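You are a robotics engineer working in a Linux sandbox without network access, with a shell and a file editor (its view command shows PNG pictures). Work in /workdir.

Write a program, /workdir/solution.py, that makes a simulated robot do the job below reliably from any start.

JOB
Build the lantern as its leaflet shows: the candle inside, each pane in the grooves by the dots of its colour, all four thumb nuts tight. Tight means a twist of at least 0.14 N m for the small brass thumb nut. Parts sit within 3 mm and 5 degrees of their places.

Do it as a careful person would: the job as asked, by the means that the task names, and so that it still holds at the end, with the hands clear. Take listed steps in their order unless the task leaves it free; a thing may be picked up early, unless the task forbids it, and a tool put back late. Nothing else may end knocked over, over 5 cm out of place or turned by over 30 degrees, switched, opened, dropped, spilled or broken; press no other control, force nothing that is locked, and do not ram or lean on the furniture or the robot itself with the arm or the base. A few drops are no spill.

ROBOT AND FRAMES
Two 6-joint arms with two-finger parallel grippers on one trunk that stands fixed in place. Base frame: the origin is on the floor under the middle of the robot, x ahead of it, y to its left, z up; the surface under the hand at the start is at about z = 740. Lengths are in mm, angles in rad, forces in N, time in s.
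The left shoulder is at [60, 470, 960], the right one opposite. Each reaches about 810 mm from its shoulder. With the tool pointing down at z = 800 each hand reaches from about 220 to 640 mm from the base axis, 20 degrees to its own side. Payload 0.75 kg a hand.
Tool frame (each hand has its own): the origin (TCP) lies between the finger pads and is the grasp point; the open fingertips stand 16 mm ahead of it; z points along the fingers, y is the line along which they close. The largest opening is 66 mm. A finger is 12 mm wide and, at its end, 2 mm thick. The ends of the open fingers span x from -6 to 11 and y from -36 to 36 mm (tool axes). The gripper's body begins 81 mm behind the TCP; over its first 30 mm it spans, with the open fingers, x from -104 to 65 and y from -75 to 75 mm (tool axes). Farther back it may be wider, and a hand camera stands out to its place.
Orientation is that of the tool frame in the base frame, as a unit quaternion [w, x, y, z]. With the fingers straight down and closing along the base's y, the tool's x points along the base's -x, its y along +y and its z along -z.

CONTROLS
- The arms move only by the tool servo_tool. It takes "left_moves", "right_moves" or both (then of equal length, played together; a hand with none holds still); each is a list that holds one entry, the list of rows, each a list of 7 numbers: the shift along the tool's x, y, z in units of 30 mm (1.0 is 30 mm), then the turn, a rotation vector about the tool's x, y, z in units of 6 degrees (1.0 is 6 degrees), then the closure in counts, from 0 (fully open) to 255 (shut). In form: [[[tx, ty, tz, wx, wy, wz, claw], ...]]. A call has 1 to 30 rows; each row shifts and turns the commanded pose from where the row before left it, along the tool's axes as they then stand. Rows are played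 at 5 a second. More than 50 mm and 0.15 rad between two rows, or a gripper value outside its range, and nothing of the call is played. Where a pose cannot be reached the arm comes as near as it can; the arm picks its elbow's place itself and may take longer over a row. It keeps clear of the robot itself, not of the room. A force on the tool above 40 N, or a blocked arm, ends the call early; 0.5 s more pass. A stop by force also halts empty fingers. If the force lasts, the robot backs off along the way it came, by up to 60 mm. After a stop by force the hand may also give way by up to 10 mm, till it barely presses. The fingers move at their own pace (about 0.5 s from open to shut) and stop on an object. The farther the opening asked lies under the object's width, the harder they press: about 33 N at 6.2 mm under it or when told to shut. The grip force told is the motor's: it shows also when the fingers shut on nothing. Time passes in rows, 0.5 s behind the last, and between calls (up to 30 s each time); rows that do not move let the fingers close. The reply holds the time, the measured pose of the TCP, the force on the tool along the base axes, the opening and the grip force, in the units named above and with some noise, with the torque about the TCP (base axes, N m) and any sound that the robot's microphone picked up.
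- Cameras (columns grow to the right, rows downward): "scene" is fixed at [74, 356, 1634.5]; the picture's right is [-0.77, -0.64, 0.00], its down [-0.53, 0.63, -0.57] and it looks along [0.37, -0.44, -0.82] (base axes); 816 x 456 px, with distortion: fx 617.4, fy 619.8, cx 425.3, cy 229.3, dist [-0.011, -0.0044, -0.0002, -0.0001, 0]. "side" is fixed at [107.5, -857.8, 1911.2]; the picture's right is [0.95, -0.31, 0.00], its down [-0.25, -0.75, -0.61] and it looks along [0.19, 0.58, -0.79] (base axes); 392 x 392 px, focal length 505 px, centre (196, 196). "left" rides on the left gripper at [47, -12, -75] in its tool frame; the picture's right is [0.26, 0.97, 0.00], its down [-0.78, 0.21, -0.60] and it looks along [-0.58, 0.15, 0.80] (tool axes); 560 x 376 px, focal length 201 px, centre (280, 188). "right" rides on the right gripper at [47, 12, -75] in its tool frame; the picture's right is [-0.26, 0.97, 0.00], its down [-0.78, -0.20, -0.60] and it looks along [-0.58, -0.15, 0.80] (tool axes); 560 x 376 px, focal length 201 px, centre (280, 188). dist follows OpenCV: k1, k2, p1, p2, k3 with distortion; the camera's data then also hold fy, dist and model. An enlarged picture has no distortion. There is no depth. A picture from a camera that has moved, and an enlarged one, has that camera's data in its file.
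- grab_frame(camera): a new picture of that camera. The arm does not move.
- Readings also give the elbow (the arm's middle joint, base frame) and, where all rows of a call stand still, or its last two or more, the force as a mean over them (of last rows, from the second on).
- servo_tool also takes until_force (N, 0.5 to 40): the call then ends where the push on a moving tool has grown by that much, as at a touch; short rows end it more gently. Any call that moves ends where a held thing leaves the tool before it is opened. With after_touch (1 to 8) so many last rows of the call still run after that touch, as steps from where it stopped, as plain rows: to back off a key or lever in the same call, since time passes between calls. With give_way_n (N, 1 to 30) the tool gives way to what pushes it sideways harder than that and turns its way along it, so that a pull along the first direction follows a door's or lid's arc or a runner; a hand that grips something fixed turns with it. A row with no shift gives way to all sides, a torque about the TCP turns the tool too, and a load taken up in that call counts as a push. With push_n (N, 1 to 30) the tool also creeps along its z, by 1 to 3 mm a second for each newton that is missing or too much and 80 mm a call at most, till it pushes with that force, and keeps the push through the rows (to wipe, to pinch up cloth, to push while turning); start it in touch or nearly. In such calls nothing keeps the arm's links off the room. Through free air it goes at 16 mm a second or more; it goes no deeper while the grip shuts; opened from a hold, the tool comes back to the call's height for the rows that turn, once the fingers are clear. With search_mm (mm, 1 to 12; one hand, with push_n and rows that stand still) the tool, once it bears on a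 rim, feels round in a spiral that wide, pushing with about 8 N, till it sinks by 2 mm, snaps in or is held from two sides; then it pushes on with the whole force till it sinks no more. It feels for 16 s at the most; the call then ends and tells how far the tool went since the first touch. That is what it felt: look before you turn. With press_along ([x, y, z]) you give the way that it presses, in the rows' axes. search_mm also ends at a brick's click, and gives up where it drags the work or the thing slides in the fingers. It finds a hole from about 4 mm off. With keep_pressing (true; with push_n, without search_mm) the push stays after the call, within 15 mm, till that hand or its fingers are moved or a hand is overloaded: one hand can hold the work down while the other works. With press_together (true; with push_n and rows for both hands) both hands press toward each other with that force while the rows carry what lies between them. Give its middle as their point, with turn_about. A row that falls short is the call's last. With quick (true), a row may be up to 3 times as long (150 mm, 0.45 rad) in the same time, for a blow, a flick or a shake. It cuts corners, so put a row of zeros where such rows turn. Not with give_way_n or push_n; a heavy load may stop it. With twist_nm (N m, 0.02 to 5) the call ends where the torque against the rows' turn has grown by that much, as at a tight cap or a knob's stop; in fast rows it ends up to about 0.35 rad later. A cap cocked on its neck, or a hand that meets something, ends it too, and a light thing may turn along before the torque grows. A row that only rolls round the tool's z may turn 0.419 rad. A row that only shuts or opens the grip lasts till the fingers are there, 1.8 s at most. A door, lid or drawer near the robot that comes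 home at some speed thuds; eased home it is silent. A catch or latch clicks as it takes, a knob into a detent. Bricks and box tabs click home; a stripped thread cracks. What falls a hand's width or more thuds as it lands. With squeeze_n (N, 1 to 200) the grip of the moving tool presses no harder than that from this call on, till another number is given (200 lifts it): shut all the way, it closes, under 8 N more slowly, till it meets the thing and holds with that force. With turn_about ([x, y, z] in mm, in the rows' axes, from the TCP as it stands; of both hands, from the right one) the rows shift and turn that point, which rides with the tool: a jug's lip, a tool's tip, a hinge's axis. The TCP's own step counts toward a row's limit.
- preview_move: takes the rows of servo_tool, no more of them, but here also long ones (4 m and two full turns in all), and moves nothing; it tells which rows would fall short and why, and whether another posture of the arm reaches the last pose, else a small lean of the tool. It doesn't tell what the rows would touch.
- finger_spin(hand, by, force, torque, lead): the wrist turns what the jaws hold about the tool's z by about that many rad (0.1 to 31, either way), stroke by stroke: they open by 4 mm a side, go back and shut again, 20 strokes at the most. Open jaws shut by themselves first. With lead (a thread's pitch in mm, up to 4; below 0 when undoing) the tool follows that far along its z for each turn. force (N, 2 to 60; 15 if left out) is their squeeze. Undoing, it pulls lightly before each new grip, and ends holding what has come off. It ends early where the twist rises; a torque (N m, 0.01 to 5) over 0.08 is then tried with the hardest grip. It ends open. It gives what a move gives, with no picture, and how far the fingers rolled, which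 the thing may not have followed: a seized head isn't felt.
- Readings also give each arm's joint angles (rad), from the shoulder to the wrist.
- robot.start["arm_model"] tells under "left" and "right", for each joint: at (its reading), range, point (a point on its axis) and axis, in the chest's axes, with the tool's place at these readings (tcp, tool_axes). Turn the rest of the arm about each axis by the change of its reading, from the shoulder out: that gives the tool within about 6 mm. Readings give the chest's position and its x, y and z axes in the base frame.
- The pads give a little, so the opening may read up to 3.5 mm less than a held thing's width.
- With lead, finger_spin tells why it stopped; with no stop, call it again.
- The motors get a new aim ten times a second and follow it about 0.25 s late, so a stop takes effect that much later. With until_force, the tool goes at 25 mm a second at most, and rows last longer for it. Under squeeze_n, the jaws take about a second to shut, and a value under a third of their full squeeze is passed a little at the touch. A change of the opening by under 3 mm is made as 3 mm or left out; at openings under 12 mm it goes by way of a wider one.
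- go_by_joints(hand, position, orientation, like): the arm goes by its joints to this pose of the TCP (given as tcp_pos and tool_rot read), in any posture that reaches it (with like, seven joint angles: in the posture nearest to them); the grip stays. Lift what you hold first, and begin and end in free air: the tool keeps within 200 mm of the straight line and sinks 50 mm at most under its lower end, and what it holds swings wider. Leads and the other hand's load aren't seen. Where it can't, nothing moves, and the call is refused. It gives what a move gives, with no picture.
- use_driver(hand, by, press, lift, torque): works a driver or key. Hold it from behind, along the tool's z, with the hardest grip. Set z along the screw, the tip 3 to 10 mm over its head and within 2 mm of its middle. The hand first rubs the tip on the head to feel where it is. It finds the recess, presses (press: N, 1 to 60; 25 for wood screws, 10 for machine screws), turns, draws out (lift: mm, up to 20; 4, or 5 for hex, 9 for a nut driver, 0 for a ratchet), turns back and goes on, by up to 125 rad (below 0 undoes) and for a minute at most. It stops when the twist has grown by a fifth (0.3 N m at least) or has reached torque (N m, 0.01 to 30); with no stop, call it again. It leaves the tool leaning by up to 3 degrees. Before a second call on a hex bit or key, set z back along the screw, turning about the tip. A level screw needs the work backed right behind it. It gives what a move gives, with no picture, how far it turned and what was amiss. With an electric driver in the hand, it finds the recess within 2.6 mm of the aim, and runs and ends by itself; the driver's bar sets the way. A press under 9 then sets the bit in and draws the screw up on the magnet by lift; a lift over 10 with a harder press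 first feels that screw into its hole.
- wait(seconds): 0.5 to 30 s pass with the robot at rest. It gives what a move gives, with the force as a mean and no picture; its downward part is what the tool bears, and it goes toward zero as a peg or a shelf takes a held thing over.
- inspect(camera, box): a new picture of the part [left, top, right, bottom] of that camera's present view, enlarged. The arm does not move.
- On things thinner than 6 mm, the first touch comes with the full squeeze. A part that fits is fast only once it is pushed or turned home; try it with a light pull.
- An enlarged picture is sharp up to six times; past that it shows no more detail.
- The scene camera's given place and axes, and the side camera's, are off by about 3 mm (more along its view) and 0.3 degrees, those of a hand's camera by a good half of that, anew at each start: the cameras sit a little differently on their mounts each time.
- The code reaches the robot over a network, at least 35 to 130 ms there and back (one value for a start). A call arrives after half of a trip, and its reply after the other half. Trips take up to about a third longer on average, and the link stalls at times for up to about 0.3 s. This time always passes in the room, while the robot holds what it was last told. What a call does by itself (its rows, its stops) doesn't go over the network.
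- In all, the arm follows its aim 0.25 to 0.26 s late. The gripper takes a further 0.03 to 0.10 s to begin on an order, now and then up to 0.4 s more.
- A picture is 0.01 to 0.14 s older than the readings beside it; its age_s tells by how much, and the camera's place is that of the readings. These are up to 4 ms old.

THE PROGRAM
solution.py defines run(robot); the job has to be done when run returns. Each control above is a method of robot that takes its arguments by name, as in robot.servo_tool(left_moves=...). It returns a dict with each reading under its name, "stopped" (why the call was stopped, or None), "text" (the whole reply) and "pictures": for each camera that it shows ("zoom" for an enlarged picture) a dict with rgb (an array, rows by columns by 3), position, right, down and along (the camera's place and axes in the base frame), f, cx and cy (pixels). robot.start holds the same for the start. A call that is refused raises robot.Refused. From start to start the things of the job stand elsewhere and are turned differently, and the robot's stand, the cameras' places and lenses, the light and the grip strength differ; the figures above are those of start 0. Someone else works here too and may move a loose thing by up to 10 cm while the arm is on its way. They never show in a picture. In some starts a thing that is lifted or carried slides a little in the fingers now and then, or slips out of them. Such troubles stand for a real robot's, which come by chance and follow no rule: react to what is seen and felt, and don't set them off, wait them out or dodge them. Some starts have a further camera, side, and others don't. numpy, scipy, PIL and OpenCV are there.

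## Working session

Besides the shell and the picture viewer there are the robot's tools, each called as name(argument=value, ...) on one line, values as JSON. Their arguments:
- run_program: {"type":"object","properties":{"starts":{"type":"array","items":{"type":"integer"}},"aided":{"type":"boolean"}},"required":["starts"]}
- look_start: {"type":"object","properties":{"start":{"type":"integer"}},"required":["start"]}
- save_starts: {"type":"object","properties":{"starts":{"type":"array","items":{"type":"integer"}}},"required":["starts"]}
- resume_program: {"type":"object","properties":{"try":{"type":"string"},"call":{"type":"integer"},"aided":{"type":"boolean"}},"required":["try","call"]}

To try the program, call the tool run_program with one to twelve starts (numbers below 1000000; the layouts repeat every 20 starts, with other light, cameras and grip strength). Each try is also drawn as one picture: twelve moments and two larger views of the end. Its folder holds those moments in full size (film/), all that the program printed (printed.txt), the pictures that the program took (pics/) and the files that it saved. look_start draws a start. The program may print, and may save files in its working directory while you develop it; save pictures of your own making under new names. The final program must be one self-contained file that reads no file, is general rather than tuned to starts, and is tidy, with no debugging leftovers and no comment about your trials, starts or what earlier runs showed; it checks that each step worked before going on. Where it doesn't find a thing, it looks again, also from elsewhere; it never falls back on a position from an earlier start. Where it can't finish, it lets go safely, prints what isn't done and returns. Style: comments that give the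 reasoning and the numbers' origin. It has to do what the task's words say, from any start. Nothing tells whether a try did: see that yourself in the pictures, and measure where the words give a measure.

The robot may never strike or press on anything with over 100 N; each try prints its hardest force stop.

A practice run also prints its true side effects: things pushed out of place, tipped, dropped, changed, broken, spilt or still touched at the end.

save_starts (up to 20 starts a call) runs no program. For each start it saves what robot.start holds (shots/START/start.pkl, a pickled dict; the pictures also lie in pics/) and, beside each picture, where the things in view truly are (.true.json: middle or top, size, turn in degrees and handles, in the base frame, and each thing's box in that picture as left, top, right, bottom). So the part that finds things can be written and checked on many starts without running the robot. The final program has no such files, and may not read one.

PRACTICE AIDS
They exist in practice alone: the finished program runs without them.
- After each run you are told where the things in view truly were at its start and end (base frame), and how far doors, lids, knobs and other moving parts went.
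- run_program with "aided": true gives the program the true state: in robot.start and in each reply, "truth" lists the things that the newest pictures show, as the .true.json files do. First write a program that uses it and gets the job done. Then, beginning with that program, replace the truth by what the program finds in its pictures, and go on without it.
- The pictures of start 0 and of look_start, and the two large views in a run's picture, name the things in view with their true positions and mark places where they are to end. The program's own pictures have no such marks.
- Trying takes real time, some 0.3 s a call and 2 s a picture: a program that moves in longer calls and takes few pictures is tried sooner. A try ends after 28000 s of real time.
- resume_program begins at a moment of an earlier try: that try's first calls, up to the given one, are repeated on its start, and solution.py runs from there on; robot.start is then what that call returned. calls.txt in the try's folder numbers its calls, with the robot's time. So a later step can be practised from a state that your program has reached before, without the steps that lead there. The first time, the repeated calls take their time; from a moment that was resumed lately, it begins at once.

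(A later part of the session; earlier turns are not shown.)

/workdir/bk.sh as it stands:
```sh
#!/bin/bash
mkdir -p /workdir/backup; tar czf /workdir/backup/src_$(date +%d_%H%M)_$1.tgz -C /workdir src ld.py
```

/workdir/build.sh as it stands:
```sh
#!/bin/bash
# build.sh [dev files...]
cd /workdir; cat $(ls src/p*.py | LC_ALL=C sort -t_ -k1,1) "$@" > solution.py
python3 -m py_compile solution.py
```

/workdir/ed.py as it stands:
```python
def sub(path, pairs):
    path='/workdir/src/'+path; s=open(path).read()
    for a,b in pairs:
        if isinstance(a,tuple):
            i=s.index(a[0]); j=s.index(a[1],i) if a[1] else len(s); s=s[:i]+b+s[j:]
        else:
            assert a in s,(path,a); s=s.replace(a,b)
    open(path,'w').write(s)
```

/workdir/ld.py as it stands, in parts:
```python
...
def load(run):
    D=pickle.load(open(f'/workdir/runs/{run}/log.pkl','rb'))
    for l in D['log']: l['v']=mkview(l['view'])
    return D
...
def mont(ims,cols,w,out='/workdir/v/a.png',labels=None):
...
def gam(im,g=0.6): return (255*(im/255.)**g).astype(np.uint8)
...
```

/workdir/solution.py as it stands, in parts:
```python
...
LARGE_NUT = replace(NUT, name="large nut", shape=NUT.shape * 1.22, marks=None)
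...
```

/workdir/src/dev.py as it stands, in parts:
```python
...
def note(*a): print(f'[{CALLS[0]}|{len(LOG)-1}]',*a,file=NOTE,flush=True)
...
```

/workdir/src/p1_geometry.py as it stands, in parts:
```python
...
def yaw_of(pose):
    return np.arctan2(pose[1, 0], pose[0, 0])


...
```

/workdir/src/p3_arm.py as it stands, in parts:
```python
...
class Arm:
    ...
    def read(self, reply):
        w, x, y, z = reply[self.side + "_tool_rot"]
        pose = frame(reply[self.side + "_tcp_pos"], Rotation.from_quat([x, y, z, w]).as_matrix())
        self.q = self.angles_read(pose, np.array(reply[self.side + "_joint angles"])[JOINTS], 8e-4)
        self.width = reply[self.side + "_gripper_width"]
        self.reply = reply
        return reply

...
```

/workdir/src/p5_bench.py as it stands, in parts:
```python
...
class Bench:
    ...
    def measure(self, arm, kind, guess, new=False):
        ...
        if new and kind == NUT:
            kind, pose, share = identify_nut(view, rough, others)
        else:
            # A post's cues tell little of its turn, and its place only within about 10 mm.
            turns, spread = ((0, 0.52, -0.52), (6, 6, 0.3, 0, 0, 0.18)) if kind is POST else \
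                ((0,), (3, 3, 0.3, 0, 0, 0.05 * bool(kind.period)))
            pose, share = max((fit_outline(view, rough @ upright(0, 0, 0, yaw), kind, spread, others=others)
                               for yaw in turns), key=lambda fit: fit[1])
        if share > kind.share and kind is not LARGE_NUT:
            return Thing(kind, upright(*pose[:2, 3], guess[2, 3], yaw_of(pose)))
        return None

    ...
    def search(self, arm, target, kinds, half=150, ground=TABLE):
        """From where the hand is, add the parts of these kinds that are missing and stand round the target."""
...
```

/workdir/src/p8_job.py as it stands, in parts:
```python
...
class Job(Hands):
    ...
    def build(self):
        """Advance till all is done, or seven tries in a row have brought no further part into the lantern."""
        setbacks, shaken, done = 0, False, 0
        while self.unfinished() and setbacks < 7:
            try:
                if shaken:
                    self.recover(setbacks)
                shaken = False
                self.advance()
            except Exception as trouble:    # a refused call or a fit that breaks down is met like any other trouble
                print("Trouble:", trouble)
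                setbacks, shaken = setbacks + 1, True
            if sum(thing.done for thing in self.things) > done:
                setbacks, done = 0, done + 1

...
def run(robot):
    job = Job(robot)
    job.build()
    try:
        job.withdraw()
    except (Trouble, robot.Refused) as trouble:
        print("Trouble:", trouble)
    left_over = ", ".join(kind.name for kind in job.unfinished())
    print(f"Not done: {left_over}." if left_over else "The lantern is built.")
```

View /workdir/runs/045_start119/film.png

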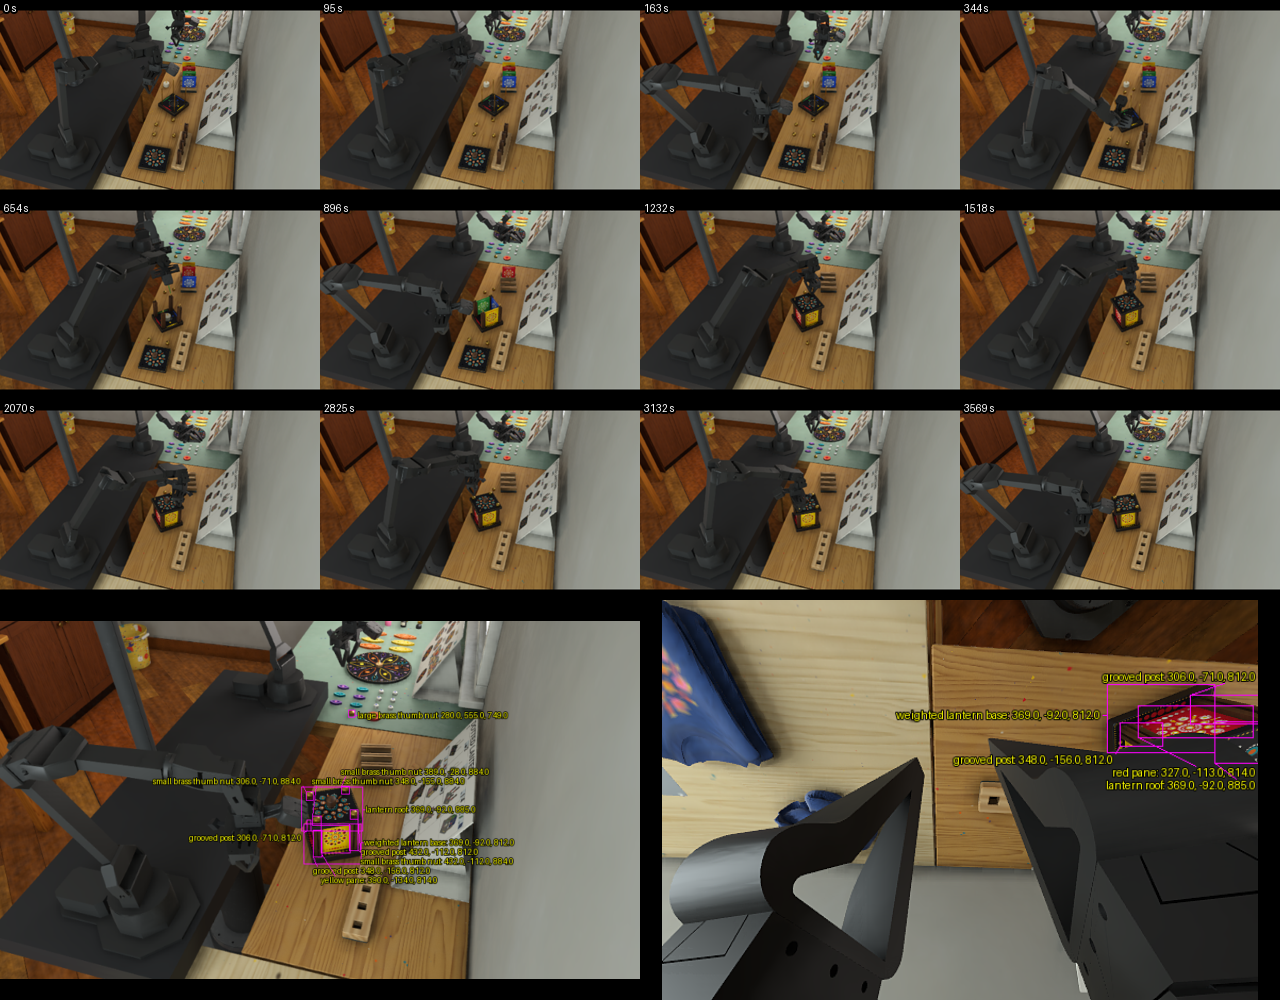

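```bash
cd /workdir && awk -F'[][|]' '$2>=300 && $2<=420' runs/045_start114/note.txt | grep -E "height_over|look_at_load|TROUBLE|checkpoint|look_at_base" | cut -c1-135 | awk 'NR<=75' | grep -v "look_at_base" | awk '!s[$0]++' | head -56; head -c 600 runs/045_start111/calls.txt
```

```text
[302|96] look_at_load post at [ 1.8  0.3 -1.5] foot [ 1.9 -0.6 76.5] lean [-0.1  0.7] w 17.4 [0.72, 0.74, 0.72]
[305|98] look_at_load post at [ 1.5  0.1 -1.3] foot [ 1.5 -0.8 76.7] lean [-0.   0.7] w 17.4 [0.75, 0.76, 0.76]
[308|100] look_at_load post at [ 1.6  0.2 -1.5] foot [ 1.6 -0.7 76.5] lean [0.1 0.7] w 17.4 [0.72, 0.72, 0.72]
[309|100] height_over 130.4 off [ -0.1   0.2 130.4   0.3  -0.6   0.1] F [3.1, 1.2, -2.2]
[310|100] height_over 118.8 off [ -1.3  -0.1 118.8  -0.    0.6   0. ] F [-3.0, -2.0, 2.3]
[311|100] height_over 14.4 off [ 0.1 -0.3 14.4  0.1  0.  -0.3] F [1.4, 0.4, 4.1]
[312|100] height_over 2.4 off [ 0.3 -0.2  2.4  0.2 -0.2 -0. ] F [2.1, 1.6, 4.4]
[313|100] height_over 0.9 off [ 0.4 -0.1  0.9  0.1 -0.2 -0.1] F [-4.4, -5.5, 2.2]
[314|100] height_over 0.7 off [ 1.2 -0.1  0.7  0.1 -0.3 -0.1] F [-1.7, -2.0, 12.6]
[318|101] == checkpoint 6post clock 585.9
[327|103] look_at_load post at [ 0.4  0.3 -1. ] foot [ 9.8 -0.9 76.4] lean [-6.9  0.9] w 17.4 [0.77, 0.76, 0.75]
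[330|105] look_at_load post at [ 0.3  0.2 -0.8] foot [ 9.7 -0.7 76.6] lean [-6.9  0.7] w 17.4 [0.69, 0.71, 0.68]
[334|107] look_at_load post at [ 0.3  0.2 -0.8] foot [ 9.7 -0.8 76.6] lean [-6.9  0.7] w 17.4 [0.72, 0.71, 0.69]
[334|107] height_over 132.0 off [ -0.4   0.4 131.9  -0.    0.2  -0.1] F [2.4, 3.9, 1.0]
[335|107] height_over 120.4 off [  0.8  -0.6 120.4  -1.   -0.5  -0. ] F [-0.2, -0.4, 3.9]
[338|109] look_at_load post at [ 0.4  0.1 -0.7] foot [ 8.9 -0.1 76.8] lean [-6.3  0.1] w 17.2 [0.65, 0.62, 0.63]
[344|111] look_at_load post at [ 0.3  0.1 -0.6] foot [ 9.  -0.  76.9] lean [-6.5  0.1] w 17.2 [0.67, 0.67, 0.68]
[344|111] height_over 130.8 off [ -0.5   2.2 130.8   0.3   0.7  -0. ] F [2.0, 2.1, -1.5]
[345|111] height_over 124.3 off [ -1.5   1.1 124.3  -0.4   0.4   0. ] F [-3.0, -1.5, 8.0]
[348|113] look_at_load post at [ 0.2  0.1 -0.8] foot [ 9.4  0.1 76.7] lean [-6.7  0. ] w 17.2 [0.6, 0.6, 0.6]
[352|115] look_at_load post at [ 0.   0.  -0.5] foot [ 9.5  0.1 76.9] lean [-7.  -0.1] w 17.2 [0.63, 0.62, 0.62]
[352|115] height_over 130.5 off [ -1.5   0.1 130.5  -0.1   0.6   0.1] F [0.7, 2.1, -1.1]
[353|115] height_over 120.0 off [ -0.2  -1.  120.   -1.2  -0.2   0.1] F [-4.0, -4.6, 1.1]
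[356|117] look_at_load post at [ 0.3  0.  -0.8] foot [ 9.4  0.1 76.7] lean [-6.7 -0. ] w 17.2 [0.71, 0.69, 0.68]
[361|119] look_at_load post at [ 0.1  0.  -0.6] foot [ 9.4  0.1 76.9] lean [-6.8 -0. ] w 17.2 [0.66, 0.68, 0.65]
[361|119] height_over 130.4 off [ -0.    1.1 130.4   0.3   0.7   0.5] F [-1.3, -2.7, -3.3]
[362|119] height_over 123.3 off [ -0.9  -0.  123.3  -0.4   0.3   0.7] F [-7.9, -9.3, 2.6]
[365|121] look_at_load post at [ 0.2  0.1 -0.7] foot [ 9.5  0.1 76.7] lean [-6.8 -0.1] w 17.2 [0.66, 0.69, 0.67]
[370|123] look_at_load post at [ 0.2  0.1 -0.7] foot [ 9.6  0.2 76.8] lean [-6.9 -0.1] w 17.2 [0.64, 0.64, 0.63]
[371|123] height_over 131.7 off [ -1.5   1.5 131.7  -0.1   0.7   0.3] F [1.5, 3.5, -1.3]
[372|123] height_over 121.0 off [ -0.9   0.3 120.9  -1.1  -0.    0.3] F [-0.4, 0.3, 4.4]
[375|125] look_at_load post at [ 0.  -0.  -0.6] foot [ 9.5 -0.  76.9] lean [-6.9 -0. ] w 17.2 [0.65, 0.65, 0.63]
[379|127] look_at_load post at [ 0.3  0.1 -0.8] foot [ 9.5  0.1 76.6] lean [-6.8 -0. ] w 17.2 [0.64, 0.61, 0.62]
[379|127] height_over 131.1 off [ -0.3   0.5 131.1   0.7   0.6   0.6] F [-0.1, 0.4, -1.8]
[380|127] height_over 121.2 off [  0.    0.1 121.2  -0.2   0.    0.6] F [-2.8, -4.6, 0.7]
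[381|127] TROUBLE 7post Trouble("the post won't go in") advance set_post set_in enter
[388|130] look_at_load post at [ 0.1  0.  -0.5] foot [ 9.7  0.1 76.9] lean [-7.1 -0.1] w 17.2 [0.71, 0.69, 0.66]
[393|132] look_at_load post at [ 0.4  0.1 -0.8] foot [ 9.7  0.1 76.6] lean [-6.9 -0. ] w 17.2 [0.69, 0.68, 0.68]
[396|132] height_over 129.6 off [ -0.7   0.8 129.6   0.6   0.7   0.3] F [7.1, 8.6, -0.7]
[397|132] height_over 116.2 off [  0.2  -0.9 116.2  -0.5  -0.1   0.4] F [0.7, 2.4, 4.9]
[398|132] height_over 12.2 off [ 0.2  0.  12.2  0.1  0.2  0. ] F [-1.0, -0.1, 4.3]
[399|132] height_over 0.7 off [ 0.3 -0.3  0.7 -0.1  0.1 -0. ] F [1.8, 2.8, 4.7]
[400|132] height_over -0.3 off [-0.2  0.2 -0.3 -0.   0.2 -0. ] F [-1.6, -0.1, 8.4]
[401|132] height_over -2.4 off [-2.4 -1.  -2.4  0.3  0.4  0.4] F [-1.5, 3.7, 13.4]
[402|132] height_over -2.5 off [-2.6 -1.1 -2.5  0.2  0.4  0.4] F [-11.3, -9.8, 9.7]
[406|133] == checkpoint 9post clock 687.2
[415|135] look_at_load post at [ 1.  -0.   0.1] foot [ 8.4  0.7 77.7] lean [-5.4 -0.5] w 17.2 [0.8, 0.8, 0.78]
[418|137] look_at_load post at [ 1.  -0.   0.1] foot [ 8.4  0.7 77.7] lean [-5.4 -0.5] w 17.2 [0.71, 0.71, 0.7]
1 1.4 s go_by_joints
2 2.8 s go_by_joints
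3 5.8 s servo_tool
4 6.0 s inspect
5 7.6 s inspect
6 10.4 s servo_tool
7 10.5 s inspect
8 18.2 s servo_tool
9 18.3 s inspect
10 23.4 s servo_tool
11 23.5 s inspect
12 27.6 s servo_tool
13 27.7 s inspect
14 31.4 s servo_tool
15 31.5 s inspect
16 37.2 s servo_tool
17 37.3 s inspect
18 41.3 s servo_tool
19 41.5 s inspect
20 44.9 s servo_tool
21 45.0 s inspect
22 48.6 s servo_tool
23 52.5 s servo_tool
24 52.6 s inspect
25 61.5 s servo_tool
26 61.6 s inspect
27 67.7 s servo_tool
28 68.0 s inspect
29 72.7 s servo_tool
30 72.8 s inspect
31 76.9 s servo_tool
3
```

```bash
cd /workdir && cat > t4.py <<'EOF'
import re,glob,numpy as np,collections
R=collections.defaultdict(list)
for f in sorted(glob.glob('runs/04[15]_*/note.txt')+glob.glob('runs/036_*/note.txt')):
    L=open(f).read().split('\n'); kind=None; prev=None
    for l in L:
        m=re.search(r'look_at_load (\w+)( pane)?',l)
        if m: kind='pane' if m.group(2) else m.group(1); prev=None
        m=re.match(r'\[(\d+)\|\d+\] height_over (\S+) off .* F \[(.*)\]',l)
        if m:
            h=float(m.group(2)); F=float(m.group(3).split(',')[2]); e={'post':125,'pane':104,'roof':17,'candle':4,'nut':12}[kind]
            if prev is not None and prev[0]==1 and kind in('post','pane','roof'): R[kind].append((h-e,F,f[5:18],int(m.group(1))))
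            prev=(1 if prev is None else 2,h)
for k,v in R.items():
    a=np.array([x[:2] for x in v]); print(k,len(v),'hist',dict(zip(*map(lambda x:x.tolist(),np.unique(np.floor(a[:,0]).clip(-13,2).astype(int),return_counts=True)))))
    print('  fails',[(round(x[0],1),x[1]) for x in v if x[0]>-5 and x[0]<10])
EOF
python3 t4.py | cut -c1-1500; grep -h TROUBLE runs/04[15]_*/note.txt runs/036_*/note.txt | sed 's/.*Trouble(.//; s/[0-9.-]\+//g; s/\(red\|blue\|green\|yellow\) //' | cut -c1-60 | sort | uniq -c | sort -rn
```

```text
post 146 hist {-13: 3, -12: 4, -11: 7, -10: 33, -9: 31, -8: 27, -7: 13, -6: 11, -5: 6, -4: 2, -3: 1, -2: 3, -1: 5}
  fails [(-4.9, 3.6), (-0.7, 7.7), (-1.1, 5.3), (-1.8, 3.9), (-0.1, 8.7), (-4.7, 1.4), (-2.5, 1.6), (-4.6, 3.9), (-0.7, 8.0), (-1.7, 2.6), (-4.0, 4.4), (-3.8, 0.7), (-0.7, 10.4), (-0.7, 8.1)]
pane 138 hist {-13: 3, -12: 11, -11: 15, -10: 28, -9: 38, -8: 23, -7: 9, -6: 2, -4: 1, -3: 2, -2: 2, -1: 3, 0: 1}
  fails [(-0.2, 6.7), (0.0, 10.1), (-0.3, 10.6), (-0.6, 11.3), (-2.8, 7.9), (-3.0, 9.4), (-3.7, 5.4), (-1.7, 10.2), (-1.2, 11.4)]
roof 32 hist {-11: 3, -10: 13, -9: 10, -8: 5, -7: 1}
  fails []
      7 the nut isn't at [  ] any more") advance draw_base_near clea
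      7 the fingers shut to  mm on the nut') advance set_nut start_n
      6 the right arm's move ended early: stopped in row  (right han
      2 the roof's dots don't show") advance set_nut start_nut enter
      2 the right hand was held up on its way to the pane') advance 
      1 the roof's dots don't show") advance set_nut visit_base look
      1 the post won't go in") advance set_post set_in enter
      1 the post stands  mm too high') advance set_post si set_in
      1 the post isn't at [  ] any more") advance set_post take look
      1 the pane stands  mm too high') advance set_pane set_in
      1 the nut isn't at [ ] any more") advance draw_base_near clear
      1 the nut isn't at [  ] any more") advance set_nut start_nut t
      1 the nut doesn't show on its rod") advance set_nut tighten_lo
      1 the nut doesn't show on its rod") advance set_nut run_down g
      1 the fingers missed the nut on its rod') advance set_nut tigh
      1 the fingers have rolled off the nut') advance set_nut run_do
      1 a nut isn't tight") advance set_nut
```

```bash
cd /workdir && cat ld.py | head -40; awk -F'[][|]' '$2>=756 && $2<=800' runs/045_start110/note.txt | grep -v " roll 0.07" | cut -c1-150; awk -F'[][|]' '$2>=476 && $2<=530' runs/045_start111/note.txt | cut -c1-150 | head -22
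```

```text
import pickle,glob,sys
exec(''.join(open(f).read() for f in sorted(glob.glob('/workdir/src/p*.py'),key=lambda f:f.split('_')[0])))
np.set_printoptions(precision=2,suppress=True,linewidth=200)
def mkview(d):
    v=View.__new__(View); v.__dict__.update(d)
    if v.rgb.ndim<3: v.rgb=cv2.imdecode(v.rgb,1)
    return v
def load(run):
    D=pickle.load(open(f'/workdir/runs/{run}/log.pkl','rb'))
    for l in D['log']: l['v']=mkview(l['view'])
    return D
def tagged(D,tag): return [l['v'] for l in D['log'] if l['tag']==tag]
def mont(ims,cols,w,out='/workdir/v/a.png',labels=None):
    o=[]
    for i,im in enumerate(ims):
        if im.ndim==2: im=np.dstack([np.clip(im*255 if im.max()<=1.001 else im,0,255).astype(np.uint8)]*3)
        h=int(round(im.shape[0]*w/im.shape[1]))
        im=cv2.resize(np.ascontiguousarray(im[...,::-1]),(w,h),interpolation=cv2.INTER_AREA if w<im.shape[1] else cv2.INTER_CUBIC)
        cv2.putText(im,str(labels[i] if labels else i),(4,14),0,0.5,(0,255,255),1); o.append(im)
    H=max(i.shape[0] for i in o); o=[np.pad(i,((0,H-i.shape[0]),(0,0),(0,0))) for i in o]
    while len(o)%cols: o.append(np.zeros_like(o[0]))
    cv2.imwrite(out,np.vstack([np.hstack(o[k:k+cols]) for k in range(0,len(o),cols)]))
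def gam(im,g=0.6): return (255*(im/255.)**g).astype(np.uint8)
def tru(D,name):
    return [upright(*t['centre'],np.radians(t['yaw'])) for t in D['start']['truth'] if name in t['name'] and 'holder' not in t['name'].replace(name,'')]
def grid(flat,half,scale,step=10,col=(255,0,255)):
    im=np.ascontiguousarray(flat); ov=im.copy()
    for k in np.arange(-int(half/step)*step,half+.1,step):
        p=int(round((k+half)*scale)); cv2.line(ov,(p,0),(p,im.shape[0]),col,1); cv2.line(ov,(0,p),(im.shape[1],p),col,1)
    im=cv2.addWeighted(im,.65,ov,.35,0)
    for k in np.arange(-int(half/step)*step,half+.1,step):
        p=int(round((k+half)*scale)); cv2.putText(im,'%g'%k,(p-8,im.shape[0]-4),0,.38,(0,255,0),1); cv2.putText(im,'%g'%k,(0,p+4),0,.38,(0,255,0),1)
    return im
def draw(v,segs,col=(255,0,255),im=None,z=1):
    im=cv2.resize(v.rgb,None,fx=z,fy=z,interpolation=cv2.INTER_CUBIC) if im is None else im
    for s in segs:
        p=((v.project(s)+.5)*z-.5)*16
        cv2.polylines(im,[p.round().astype(np.int32)],False,col,1,cv2.LINE_AA,4)
    return im
def show_fit(v,P,shape,others=(),z=1,im=None,col=(255,0,255)):
[756|187] roll -0.59 q -2.86 T -0.023 False
[759|188] trim [ 2.8 -0.2 -1.8 -0.  -0.2 -0. ] -> [ 0.7  0.2  0.3 -0.4  0.  -0.1] 2 True
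[761|188] grip_nut_anew [396.9 -48.2 876. ] in hand [ 0.8  0.2 19. ] w 18.7 [0.63]
[761|188] grip_nut_anew YAW None
[770|188] twist 0.119 w 18.7 grip 25.1
[773|188] roll -0.57 q -2.86 T 0.041 False
[788|189] trim [ 3.   1.2  1.  -0.3 -0.2 -0. ] -> [ 1.1  0.7 -9.7 -1.   0.4 -0.2] 14 False
[790|189] TROUBLE 17nut Trouble('the fingers missed the nut on its rod') advance set_nut tighten_logged tighten grip_nut_anew
[796|190] look_at_roof [350.9 -96.1 761.4   0.   -0.1 -89.4] [0, 25]
[797|191] look_at_base [351.2 -95.4 761.8  -0.2  -0.1 -89.2] [71, 15, 0, 25]
[799|192] look_at_roof [351.1 -95.4 761.3  -0.   -0.  -89.2] [25]
[800|193] look_at_base [351.1 -95.5 761.9  -0.2  -0.1 -89.2] [71, 6, 13, 13]
[476|150] look_at_face left 0.85 lean [-68.7  -0. ] at [-33.   -0.   74.2]
[479|151] look_at_offer right [0.86] off [-0.4  0.7  0.2  0.2 -0.1  0.1]
[479|151] trim [-0.4 -0.4 -0.  -0.8  0.   0. ] -> [-0.4 -0.4 -0.  -0.8  0.   0. ] 0 True
[482|151] TROUBLE 16red Trouble('the right hand was held up on its way to the red pane') advance set_pane hand_over close_on
[488|152] look_at_base [ 430.4 -160.8  761.9   -0.2    0.1  160.1] [63, 6, 18, 18]
[489|152] plan_hand_over left[305.6  29.  797.   -0.    0.  -63.8] [ 10.   0. 139.   0. 180.   0.] [ 10.   0.  93.   0. 180.   0.]
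[492|153] look_at_face left 0.82 lean [-68.8  -0. ] at [-34.   -0.   74.2]
[495|154] look_at_offer right [0.82] off [ 1.  -0.2  0.2  0.1 -0.1 -0. ]
[496|154] trim [-3.7 -1.9 -0.  -0.4 -0.  -0.4] -> [-0.8  0.3  2.4  0.1 -0.4 -0.3] 1 True
[501|154] trim [ 1.3  1.1  0.4  0.2 -0.5 -0.3] -> [ 0.4  0.4 -0.5  0.2 -0.2 -0. ] 4 True
[505|155] look_at_load red pane at [ 9.6 -0.2  0.1] foot [ 9.7  0.  93.1] lean [-0.1 -0.1] w 1.8 [0.72, 0.73, 0.72]
[508|156] look_at_base [ 430.5 -161.   762.    -0.     0.1  160.1] [68, 9, 0, 0]
[509|157] look_at_load red pane at [9.6 0.1 0.5] foot [ 9.7  0.3 93.5] lean [-0.1 -0.1] w 1.8 [0.82]
[511|157] trim [ 4.   2.8 -1.3  0.8 -1.3 -0.1] -> [-0.1  0.8 -0.6  0.2 -0.5 -0.1] 2 True
[512|158] look_at_base [ 430.4 -161.3  761.9    0.     0.1  160.1] [67, 27, 0, 0]
[513|159] look_at_load red pane at [9.7 0.  0.8] foot [ 9.9  0.3 93.8] lean [-0.1 -0.2] w 1.8 [0.81]
[515|159] trim [ 0.6 -0.8 -1.2 -0.1 -0.4 -0.4] -> [-0.4  0.2 -1.2 -0.1 -0.2 -0.1] 1 True
[516|160] look_at_base [ 430.6 -160.8  762.     0.     0.1  160.1] [68, 9, 0, 0]
[517|161] look_at_load red pane at [ 9.7 -0.   1. ] foot [10.1  0.3 94. ] lean [-0.3 -0.2] w 1.8 [0.82]
[520|161] trim [-0.9  0.7 -1.1 -0.2 -0.4 -0.3] -> [ 0.2 -0.4  0.  -0.5 -0.5  0.1] 3 True
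[520|161] height_over 109.9 off [  0.1   1.1 109.9   0.9   0.3  -0.1] F [10.4, 7.3, 4.2]
[521|161] height_over 96.9 off [-1.5  0.3 96.9 -0.1  1.  -0.2] F [1.6, 1.9, 5.0]
```

```bash
cd /workdir && cat > t4.py <<'EOF'
import re,glob,numpy as np
out=[]
for f in sorted(glob.glob('runs/04[15]_*/note.txt')):
    L=open(f).read().split('\n')
    for i,l in enumerate(L):
        if 'look_at_offer right' in l and ' trim ' in L[i+1] and ' trim ' in L[i+2]:
            n1=int(L[i+1].split()[-2]); m=np.array(re.search(r'trim \[(.*?)\]',L[i+2]).group(1).split(),float)
            out.append((m[2],np.hypot(*m[:2]),n1,f[5:17]))
out.sort(); z=np.array([o[0] for o in out]); print(len(z),np.percentile(z,[0,5,25,50,75,95,100]).round(1)); print([(float(o[0]),round(float(o[1]),1),o[2],o[3]) for o in out[:10]])
EOF
python3 t4.py; sed -n '478,483p' runs/045_start111/calls.txt; sed -n '386,391p' runs/045_start116/calls.txt;  awk -F'[][|]' '$2>=440 && $2<=480' runs/045_start111/note.txt | grep -E "trim|checkp" | cut -c1-150 | tail -9
```

```text
105 [-6.8 -4.5 -2.4 -1.4  0.2  2.7  7.9]
[(-6.8, 3.1, 0, '041_start58/'), (-6.6, 0.8, 1, '045_start111'), (-6.3, 4.0, 3, '045_start119'), (-6.0, 2.2, 1, '041_start58/'), (-4.8, 1.4, 0, '041_start52/'), (-4.5, 1.8, 0, '045_start112'), (-4.3, 1.4, 0, '045_start104'), (-4.3, 1.8, 0, '041_start48/'), (-4.2, 2.0, 0, '045_start111'), (-3.6, 1.6, 1, '041_start58/')]
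478 776.6 s servo_tool
479 776.7 s inspect
480 778.9 s servo_tool
481 780.1 s servo_tool
482 782.2 s servo_tool
483 783.3 s wait
386 618.3 s servo_tool
387 618.4 s inspect
388 620.5 s servo_tool
389 621.5 s servo_tool
390 623.5 s servo_tool
391 624.5 s wait
[442|142] trim [ 2.4  3.5  1.1  1.2 -1.2  0.4] -> [ 0.7  0.4 -0.1  0.6 -0.8  0. ] 4 True
[452|144] trim [-1.1  0.5 -2.9  0.1 -0.1 -0. ] -> [-0.2 -0.3  0.4  0.1 -0.1 -0.1] 7 True
[455|146] trim [ 0.5  0.5  0.3  0.1 -0.1 -0.1] -> [-0.3 -0.   0.2  0.2 -0.1 -0.1] 1 True
[457|146] trim [-0.4 -1.4  0.2 -0.  -0.1 -0.2] -> [-0.4 -1.4  0.2 -0.  -0.1 -0.2] 0 True
[464|147] == checkpoint 15yellow clock 741.6
[468|148] trim [ 0.2 -0.7  0.   0.1  0.   0.1] -> [ 0.2 -0.7  0.   0.1  0.   0.1] 0 True
[470|148] trim [ 0.6 -1.4  0.4  0.2  0.2 -0.5] -> [ 0.1 -0.8  0.1  0.3  0.2 -0.3] 1 True
[479|151] trim [-0.4 -0.4 -0.  -0.8  0.   0. ] -> [-0.4 -0.4 -0.  -0.8  0.   0. ] 0 True
```

```bash
cd /workdir && cat > t4.py <<'EOF'
from ld import *
D=load('045_start111'); L=D['log']
for i in (76,):
    l=L[i]; print(i,l['tag'],[(s[0],[(round(float(r[0]),2),r[1][:2,3].round()) for r in s[2]]) for s in l.get('spots',[])],[(f[0],round(float(f[-1][1]),2)) for f in l.get('fits',[])])
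for i,l in enumerate(L[76:100],76):
    if l.get('spots') and l['spots'][0][0]=='post': print(i,l['tag'],[(round(float(s[2][0][0]),2)) for s in l['spots']],[round(float(f[-1][1]),2) for f in l.get('fits',[])])
mont([gam(L[i]['v'].rgb) for i in (76,79,80)],3,400)
EOF
python3 t4.py
```

```text
76 5post [('post', [(0.42, array([ 485., -419.]))])] [('post', 0.56), ('post', 0.55), ('post', 0.51)]
76 5post [0.42] [0.56, 0.55, 0.51]
77 7survey [0.5] []
78 7survey [0.29] [0.71, 0.7, 0.7]
79 7survey [0.29] [0.66, 0.64, 0.66]
80 9post [0.43] [0.69, 0.72, 0.37]
87 10post [0.43] [0.74, 0.74, 0.73]
98 11post [0.45] [0.65, 0.65, 0.65]
```

View /workdir/v/a.png

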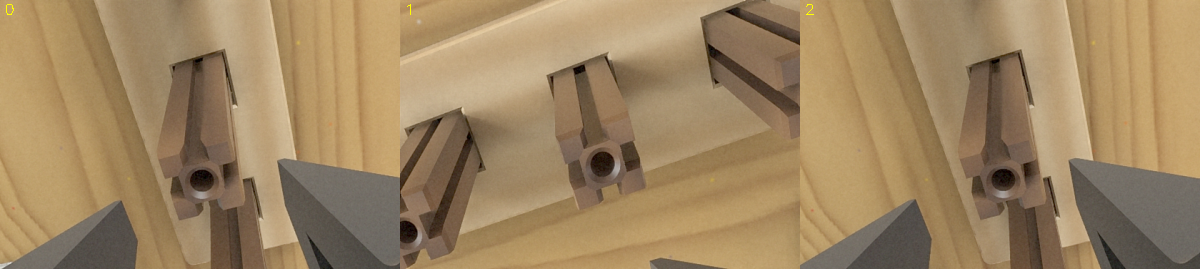

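```bash
cd /workdir && cat > t4.py <<'EOF'
import re,glob,numpy as np,collections
R=collections.defaultdict(list)
for f in sorted(glob.glob('runs/04[15]_*/note.txt')):
    for l in open(f):
        m=re.search(r'(look_again|look_at_load|shows_in_place|grip_nut_anew|look_at_offer|look_at_roof|look_at_base) (\S+)?.*\[([-\d., ]+)\]$',l.strip())
        if m and ',' in m.group(3)+',':
            try: v=[float(x) for x in m.group(3).split(',')]
            except: continue
            k=m.group(2) if m.group(1) in('look_again','look_at_load','shows_in_place') else ''
            if k in('red','blue','green','yellow'): k='pane'
            R[m.group(1)+' '+k].append(max(v))
for k,v in sorted(R.items()): print(k.ljust(24),len(v),np.sort(v)[:6].round(2),np.percentile(v,[5,50]).round(2))
from ld import *
D=load('045_start111'); l=D['log'][76]
for f in l['fits']: print(f[1][:2,3].round(1),np.degrees(yaw_of(f[1])).round(),f[-1][0][:3,3].round(1),np.degrees(yaw_of(f[-1][0])).round(1),f[-1][1])
l=D['log'][80]
for f in l['fits']: print(f[1][:2,3].round(1),np.degrees(yaw_of(f[1])).round(),f[-1][0][:3,3].round(1),np.degrees(yaw_of(f[-1][0])).round(1),f[-1][1])
EOF
python3 t4.py; sed -n '/^def fit_outline/,/^def identify/p' src/p2_view.py
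```

```text
grip_nut_anew            1055 [0.55 0.55 0.55 0.56 0.57 0.58] [0.61 0.66]
look_again candle        62 [0.78 0.79 0.8  0.81 0.81 0.83] [0.81 1.  ]
look_again nut           393 [0.35 0.36 0.36 0.36 0.38 0.39] [0.57 0.68]
look_again pane          93 [0.7  0.71 0.71 0.72 0.72 0.74] [0.73 0.9 ]
look_again post          80 [0.61 0.62 0.63 0.63 0.64 0.64] [0.64 0.75]
look_again roof          20 [22. 23. 23. 24. 25. 26.] [22.95 27.  ]
look_at_base             642 [29. 31. 31. 34. 36. 39.] [56.  87.5]
look_at_load candle      110 [0.78 0.78 0.81 0.81 0.81 0.81] [0.82 1.  ]
look_at_load nut         629 [0.48 0.49 0.51 0.52 0.52 0.53] [0.6 0.7]
look_at_load pane        497 [0.56 0.62 0.65 0.7  0.7  0.71] [0.75 0.88]
look_at_load post        267 [0.6  0.61 0.63 0.64 0.64 0.64] [0.68 0.77]
look_at_load roof        60 [17. 17. 17. 17. 17. 18.] [17. 20.]
look_at_roof             344 [11. 12. 13. 13. 13. 13.] [15. 22.]
shows_in_place post      80 [0.58 0.61 0.64 0.65 0.65 0.68] [0.65 0.79]
[ 485.3 -418.5] 0.0 [ 488.4 -421.9  746.1] 3.5 0.5644171779141104
[ 485.3 -418.5] 30.0 [ 488.4 -421.8  746. ] 3.4 0.5460122699386503
[ 485.3 -418.5] -30.0 [ 488.4 -421.8  746. ] 3.3 0.50920245398773
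[ 486.4 -418.9] 86.0 [ 488.2 -422.   746. ] 93.7 0.6932515337423313
[ 486.4 -418.9] 116.0 [ 488.2 -422.   746. ] 93.7 0.7177914110429447
[ 486.4 -418.9] 56.0 [ 488.8 -422.8  745.9] 84.2 0.3701657458563536
def fit_outline(view, pose, kind, spread, pivot=None, others=()):
    """Fit a part's outline to the picture's edges: (pose, share of the outline that was found).

    spread tells how far the pose may be off, as shifts and turns in the axes
    of the pivot, which is the part's own frame if left out. A random search
    that narrows in three rounds comes first, then least squares.
    """
    pivot = pose if pivot is None else pivot
    held, spread, maps = inverse(pivot) @ pose, np.maximum(spread, 1e-6), edge_maps(view)
    scale, chance = view.scale_at(apply(pose, kind.shape.mean(axis=0))), np.random.default_rng(0)
    best = np.zeros((1, 6))
    for count, wide, blur in ((8000, 1, 0.8), (3000, 0.25, 0.45), (2000, 0.08, 0.25)):
        points, normals = outline(view, nudged(pivot, best[0]) @ held, kind, others)
        if len(points) < 25:
            return pose, 0.0
        soft = np.array([cv2.GaussianBlur(m / (m + 1), (0, 0), max(blur * scale, 0.7)) for m in maps])
        soft[:, [0, -1]] = soft[:, :, [0, -1]] = 0
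        steps = best[np.arange(count) % len(best)] + chance.normal(size=(count, 6)) * spread * wide
        moved = apply(held, points) @ Rotation.from_rotvec(steps[:, 3:]).inv().as_matrix() + steps[:, None, :3]
        pixels = np.clip(view.project(apply(pivot, moved)).round(), 0, view.size - 1).astype(int)
        score = soft[direction_of(normals), pixels[..., 1], pixels[..., 0]].mean(axis=1)
        best = steps[np.argsort(-score * (1 - 0.01 * norm(steps / spread) ** 2))[:40]]
    step = best[0]
    for reach in (0.8, 0.5, 0.3):
        points, normals = outline(view, nudged(pivot, step) @ held, kind, others)
        if len(points) < 25:
            return pose, 0.0
        pixels = view.project(apply(nudged(pivot, step) @ held, points))
        offsets = np.linspace(-1, 1, 21) * max(reach * scale, 2)
        across = pixels[:, None] + normals[:, None] * offsets[:, None]
        layers = np.broadcast_to(direction_of(normals)[:, None], across.shape[:2])
        profile = ndimage.map_coordinates(maps, [layers, across[..., 1], across[..., 0]], order=1)
        top = profile.argmax(axis=1)
        strength = profile.max(axis=1) * (top % 20 > 0)
        edges, weight = pixels + normals * offsets[top, None], np.sqrt(strength / (strength + 1))

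        def misses(trial):
            off = ((view.project(apply(nudged(pivot, trial) @ held, points)) - edges) * normals).sum(axis=1)
            return np.r_[off * weight, trial / spread]

        fit = least_squares(misses, step, loss="soft_l1", x_scale=spread)
        step = fit.x
    found = (abs(fit.fun[:-6]) < max(0.25 * scale, 1) * weight) & (strength > 0.4)
    return nudged(pivot, step) @ held, found.mean()


def identify_nut(view, guess, others):
```

```bash
cd /workdir && grep -l crack runs/0[34]*/note.txt | wc -l; cat > t4.py <<'EOF'
import re,glob,numpy as np
for f in sorted(glob.glob('runs/045_*/note.txt')):
    T=[];o=[];g=0;free=[]
    for l in open(f):
        m=re.search(r'roll 0.07 .* T (\S+)',l)
        if m: T.append(float(m.group(1)))
        m=re.search(r'roll (5\.\d+) .* T (\S+) False',l)
        if m: free.append(float(m.group(2)))
        m=re.search(r'twist .* grip (\S+)',l)
        if m: g=m.group(1)
        if ' tighten ' in l and 'TROUBLE' not in l: o.append(f'n{len(T)//8:2d} mean {np.mean(T)-.025:.3f} p90 {np.percentile(T,90)-.025:.3f} free {np.mean(free):.3f}'); T=[];free=[]
    print(f[14:17],g,' | '.join(o))
EOF
python3 t4.py
```

```text
0
104 24.9 n 7 mean 0.127 p90 0.194 free 0.037 | n 7 mean 0.145 p90 0.200 free 0.033 | n 7 mean 0.169 p90 0.337 free 0.010 | n10 mean 0.136 p90 0.230 free 0.007
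108 23.4 n12 mean 0.103 p90 0.149 free 0.026 | n 9 mean 0.117 p90 0.166 free 0.024 | n 7 mean 0.129 p90 0.176 free 0.016 | n16 mean 0.096 p90 0.165 free 0.023
110 25.4 n11 mean 0.132 p90 0.185 free 0.035 | n12 mean 0.109 p90 0.155 free 0.031 | n14 mean 0.103 p90 0.177 free 0.010 | n 3 mean 0.155 p90 0.212 free 0.010
111 33.6 n 3 mean 0.208 p90 0.262 free 0.051 | n 3 mean 0.170 p90 0.263 free 0.025 | n 3 mean 0.201 p90 0.253 free 0.033 | n 4 mean 0.156 p90 0.316 free 0.023
112 33.7 n 3 mean 0.195 p90 0.257 free 0.016 | n 3 mean 0.179 p90 0.244 free 0.031 | n 3 mean 0.178 p90 0.253 free 0.043 | n 3 mean 0.205 p90 0.254 free 0.056
113 33.4 n 4 mean 0.159 p90 0.248 free 0.028 | n 4 mean 0.179 p90 0.284 free 0.040 | n 3 mean 0.209 p90 0.254 free 0.040 | n 3 mean 0.197 p90 0.258 free 0.051
114 25.5 n 6 mean 0.139 p90 0.183 free 0.034 | n 7 mean 0.135 p90 0.194 free 0.035 | n 3 mean 0.161 p90 0.205 free 0.049 | n 3 mean 0.188 p90 0.241 free 0.022
115 33.2 n 3 mean 0.186 p90 0.249 free 0.038 | n 7 mean 0.132 p90 0.225 free 0.017 | n 3 mean 0.180 p90 0.254 free 0.021 | n 3 mean 0.153 p90 0.219 free 0.020
116 32.7 n 5 mean 0.161 p90 0.233 free 0.028 | n 7 mean 0.126 p90 0.198 free 0.026 | n 3 mean 0.172 p90 0.231 free 0.011 | n 7 mean 0.150 p90 0.240 free 0.035
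117 32.9 n 3 mean 0.169 p90 0.230 free 0.031 | n 3 mean 0.170 p90 0.229 free 0.051 | n 3 mean 0.154 p90 0.232 free 0.054 | n 3 mean 0.167 p90 0.218 free 0.017
118 32.9 n 3 mean 0.182 p90 0.266 free 0.038 | n 3 mean 0.153 p90 0.208 free 0.035 | n 5 mean 0.139 p90 0.214 free 0.012 | n 3 mean 0.179 p90 0.257 free 0.039
119 24.6 n12 mean 0.105 p90 0.157 free 0.024 | n 9 mean 0.116 p90 0.173 free 0.012 | n16 mean 0.086 p90 0.143 free 0.023 | n17 mean 0.098 p90 0.164 free 0.029
```

```bash
cd /workdir && cat > t4.py <<'EOF'
from ed import sub
sub('p5_bench.py',[("""        if share > kind.share and kind is not LARGE_NUT:
""","""        # A part that is known to stand here needs less proof than a new find.
        if share > kind.share * (1 if new else 0.85) and kind is not LARGE_NUT:
""")])
sub('p8_job.py',[("""    except (Trouble, robot.Refused) as trouble:
        print("Trouble:", trouble)
    left_over""","""    except Exception as trouble:
        print("Trouble:", trouble)
    left_over""")])
EOF
python3 t4.py; ./build.sh; ./bk.sh ctx13_final1; cp solution.py backup/solution_final1.py; grep -nE "open\(|pickle|truth|note\(|start [0-9]|run [0-9]|TODO" solution.py; wc -l solution.py; python3 fk.py 5 | cut -c1-120
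```

```text
2435 solution.py
5 ok tows 1 over 2 ferries 2 sim 706 cpu 21 {}
```

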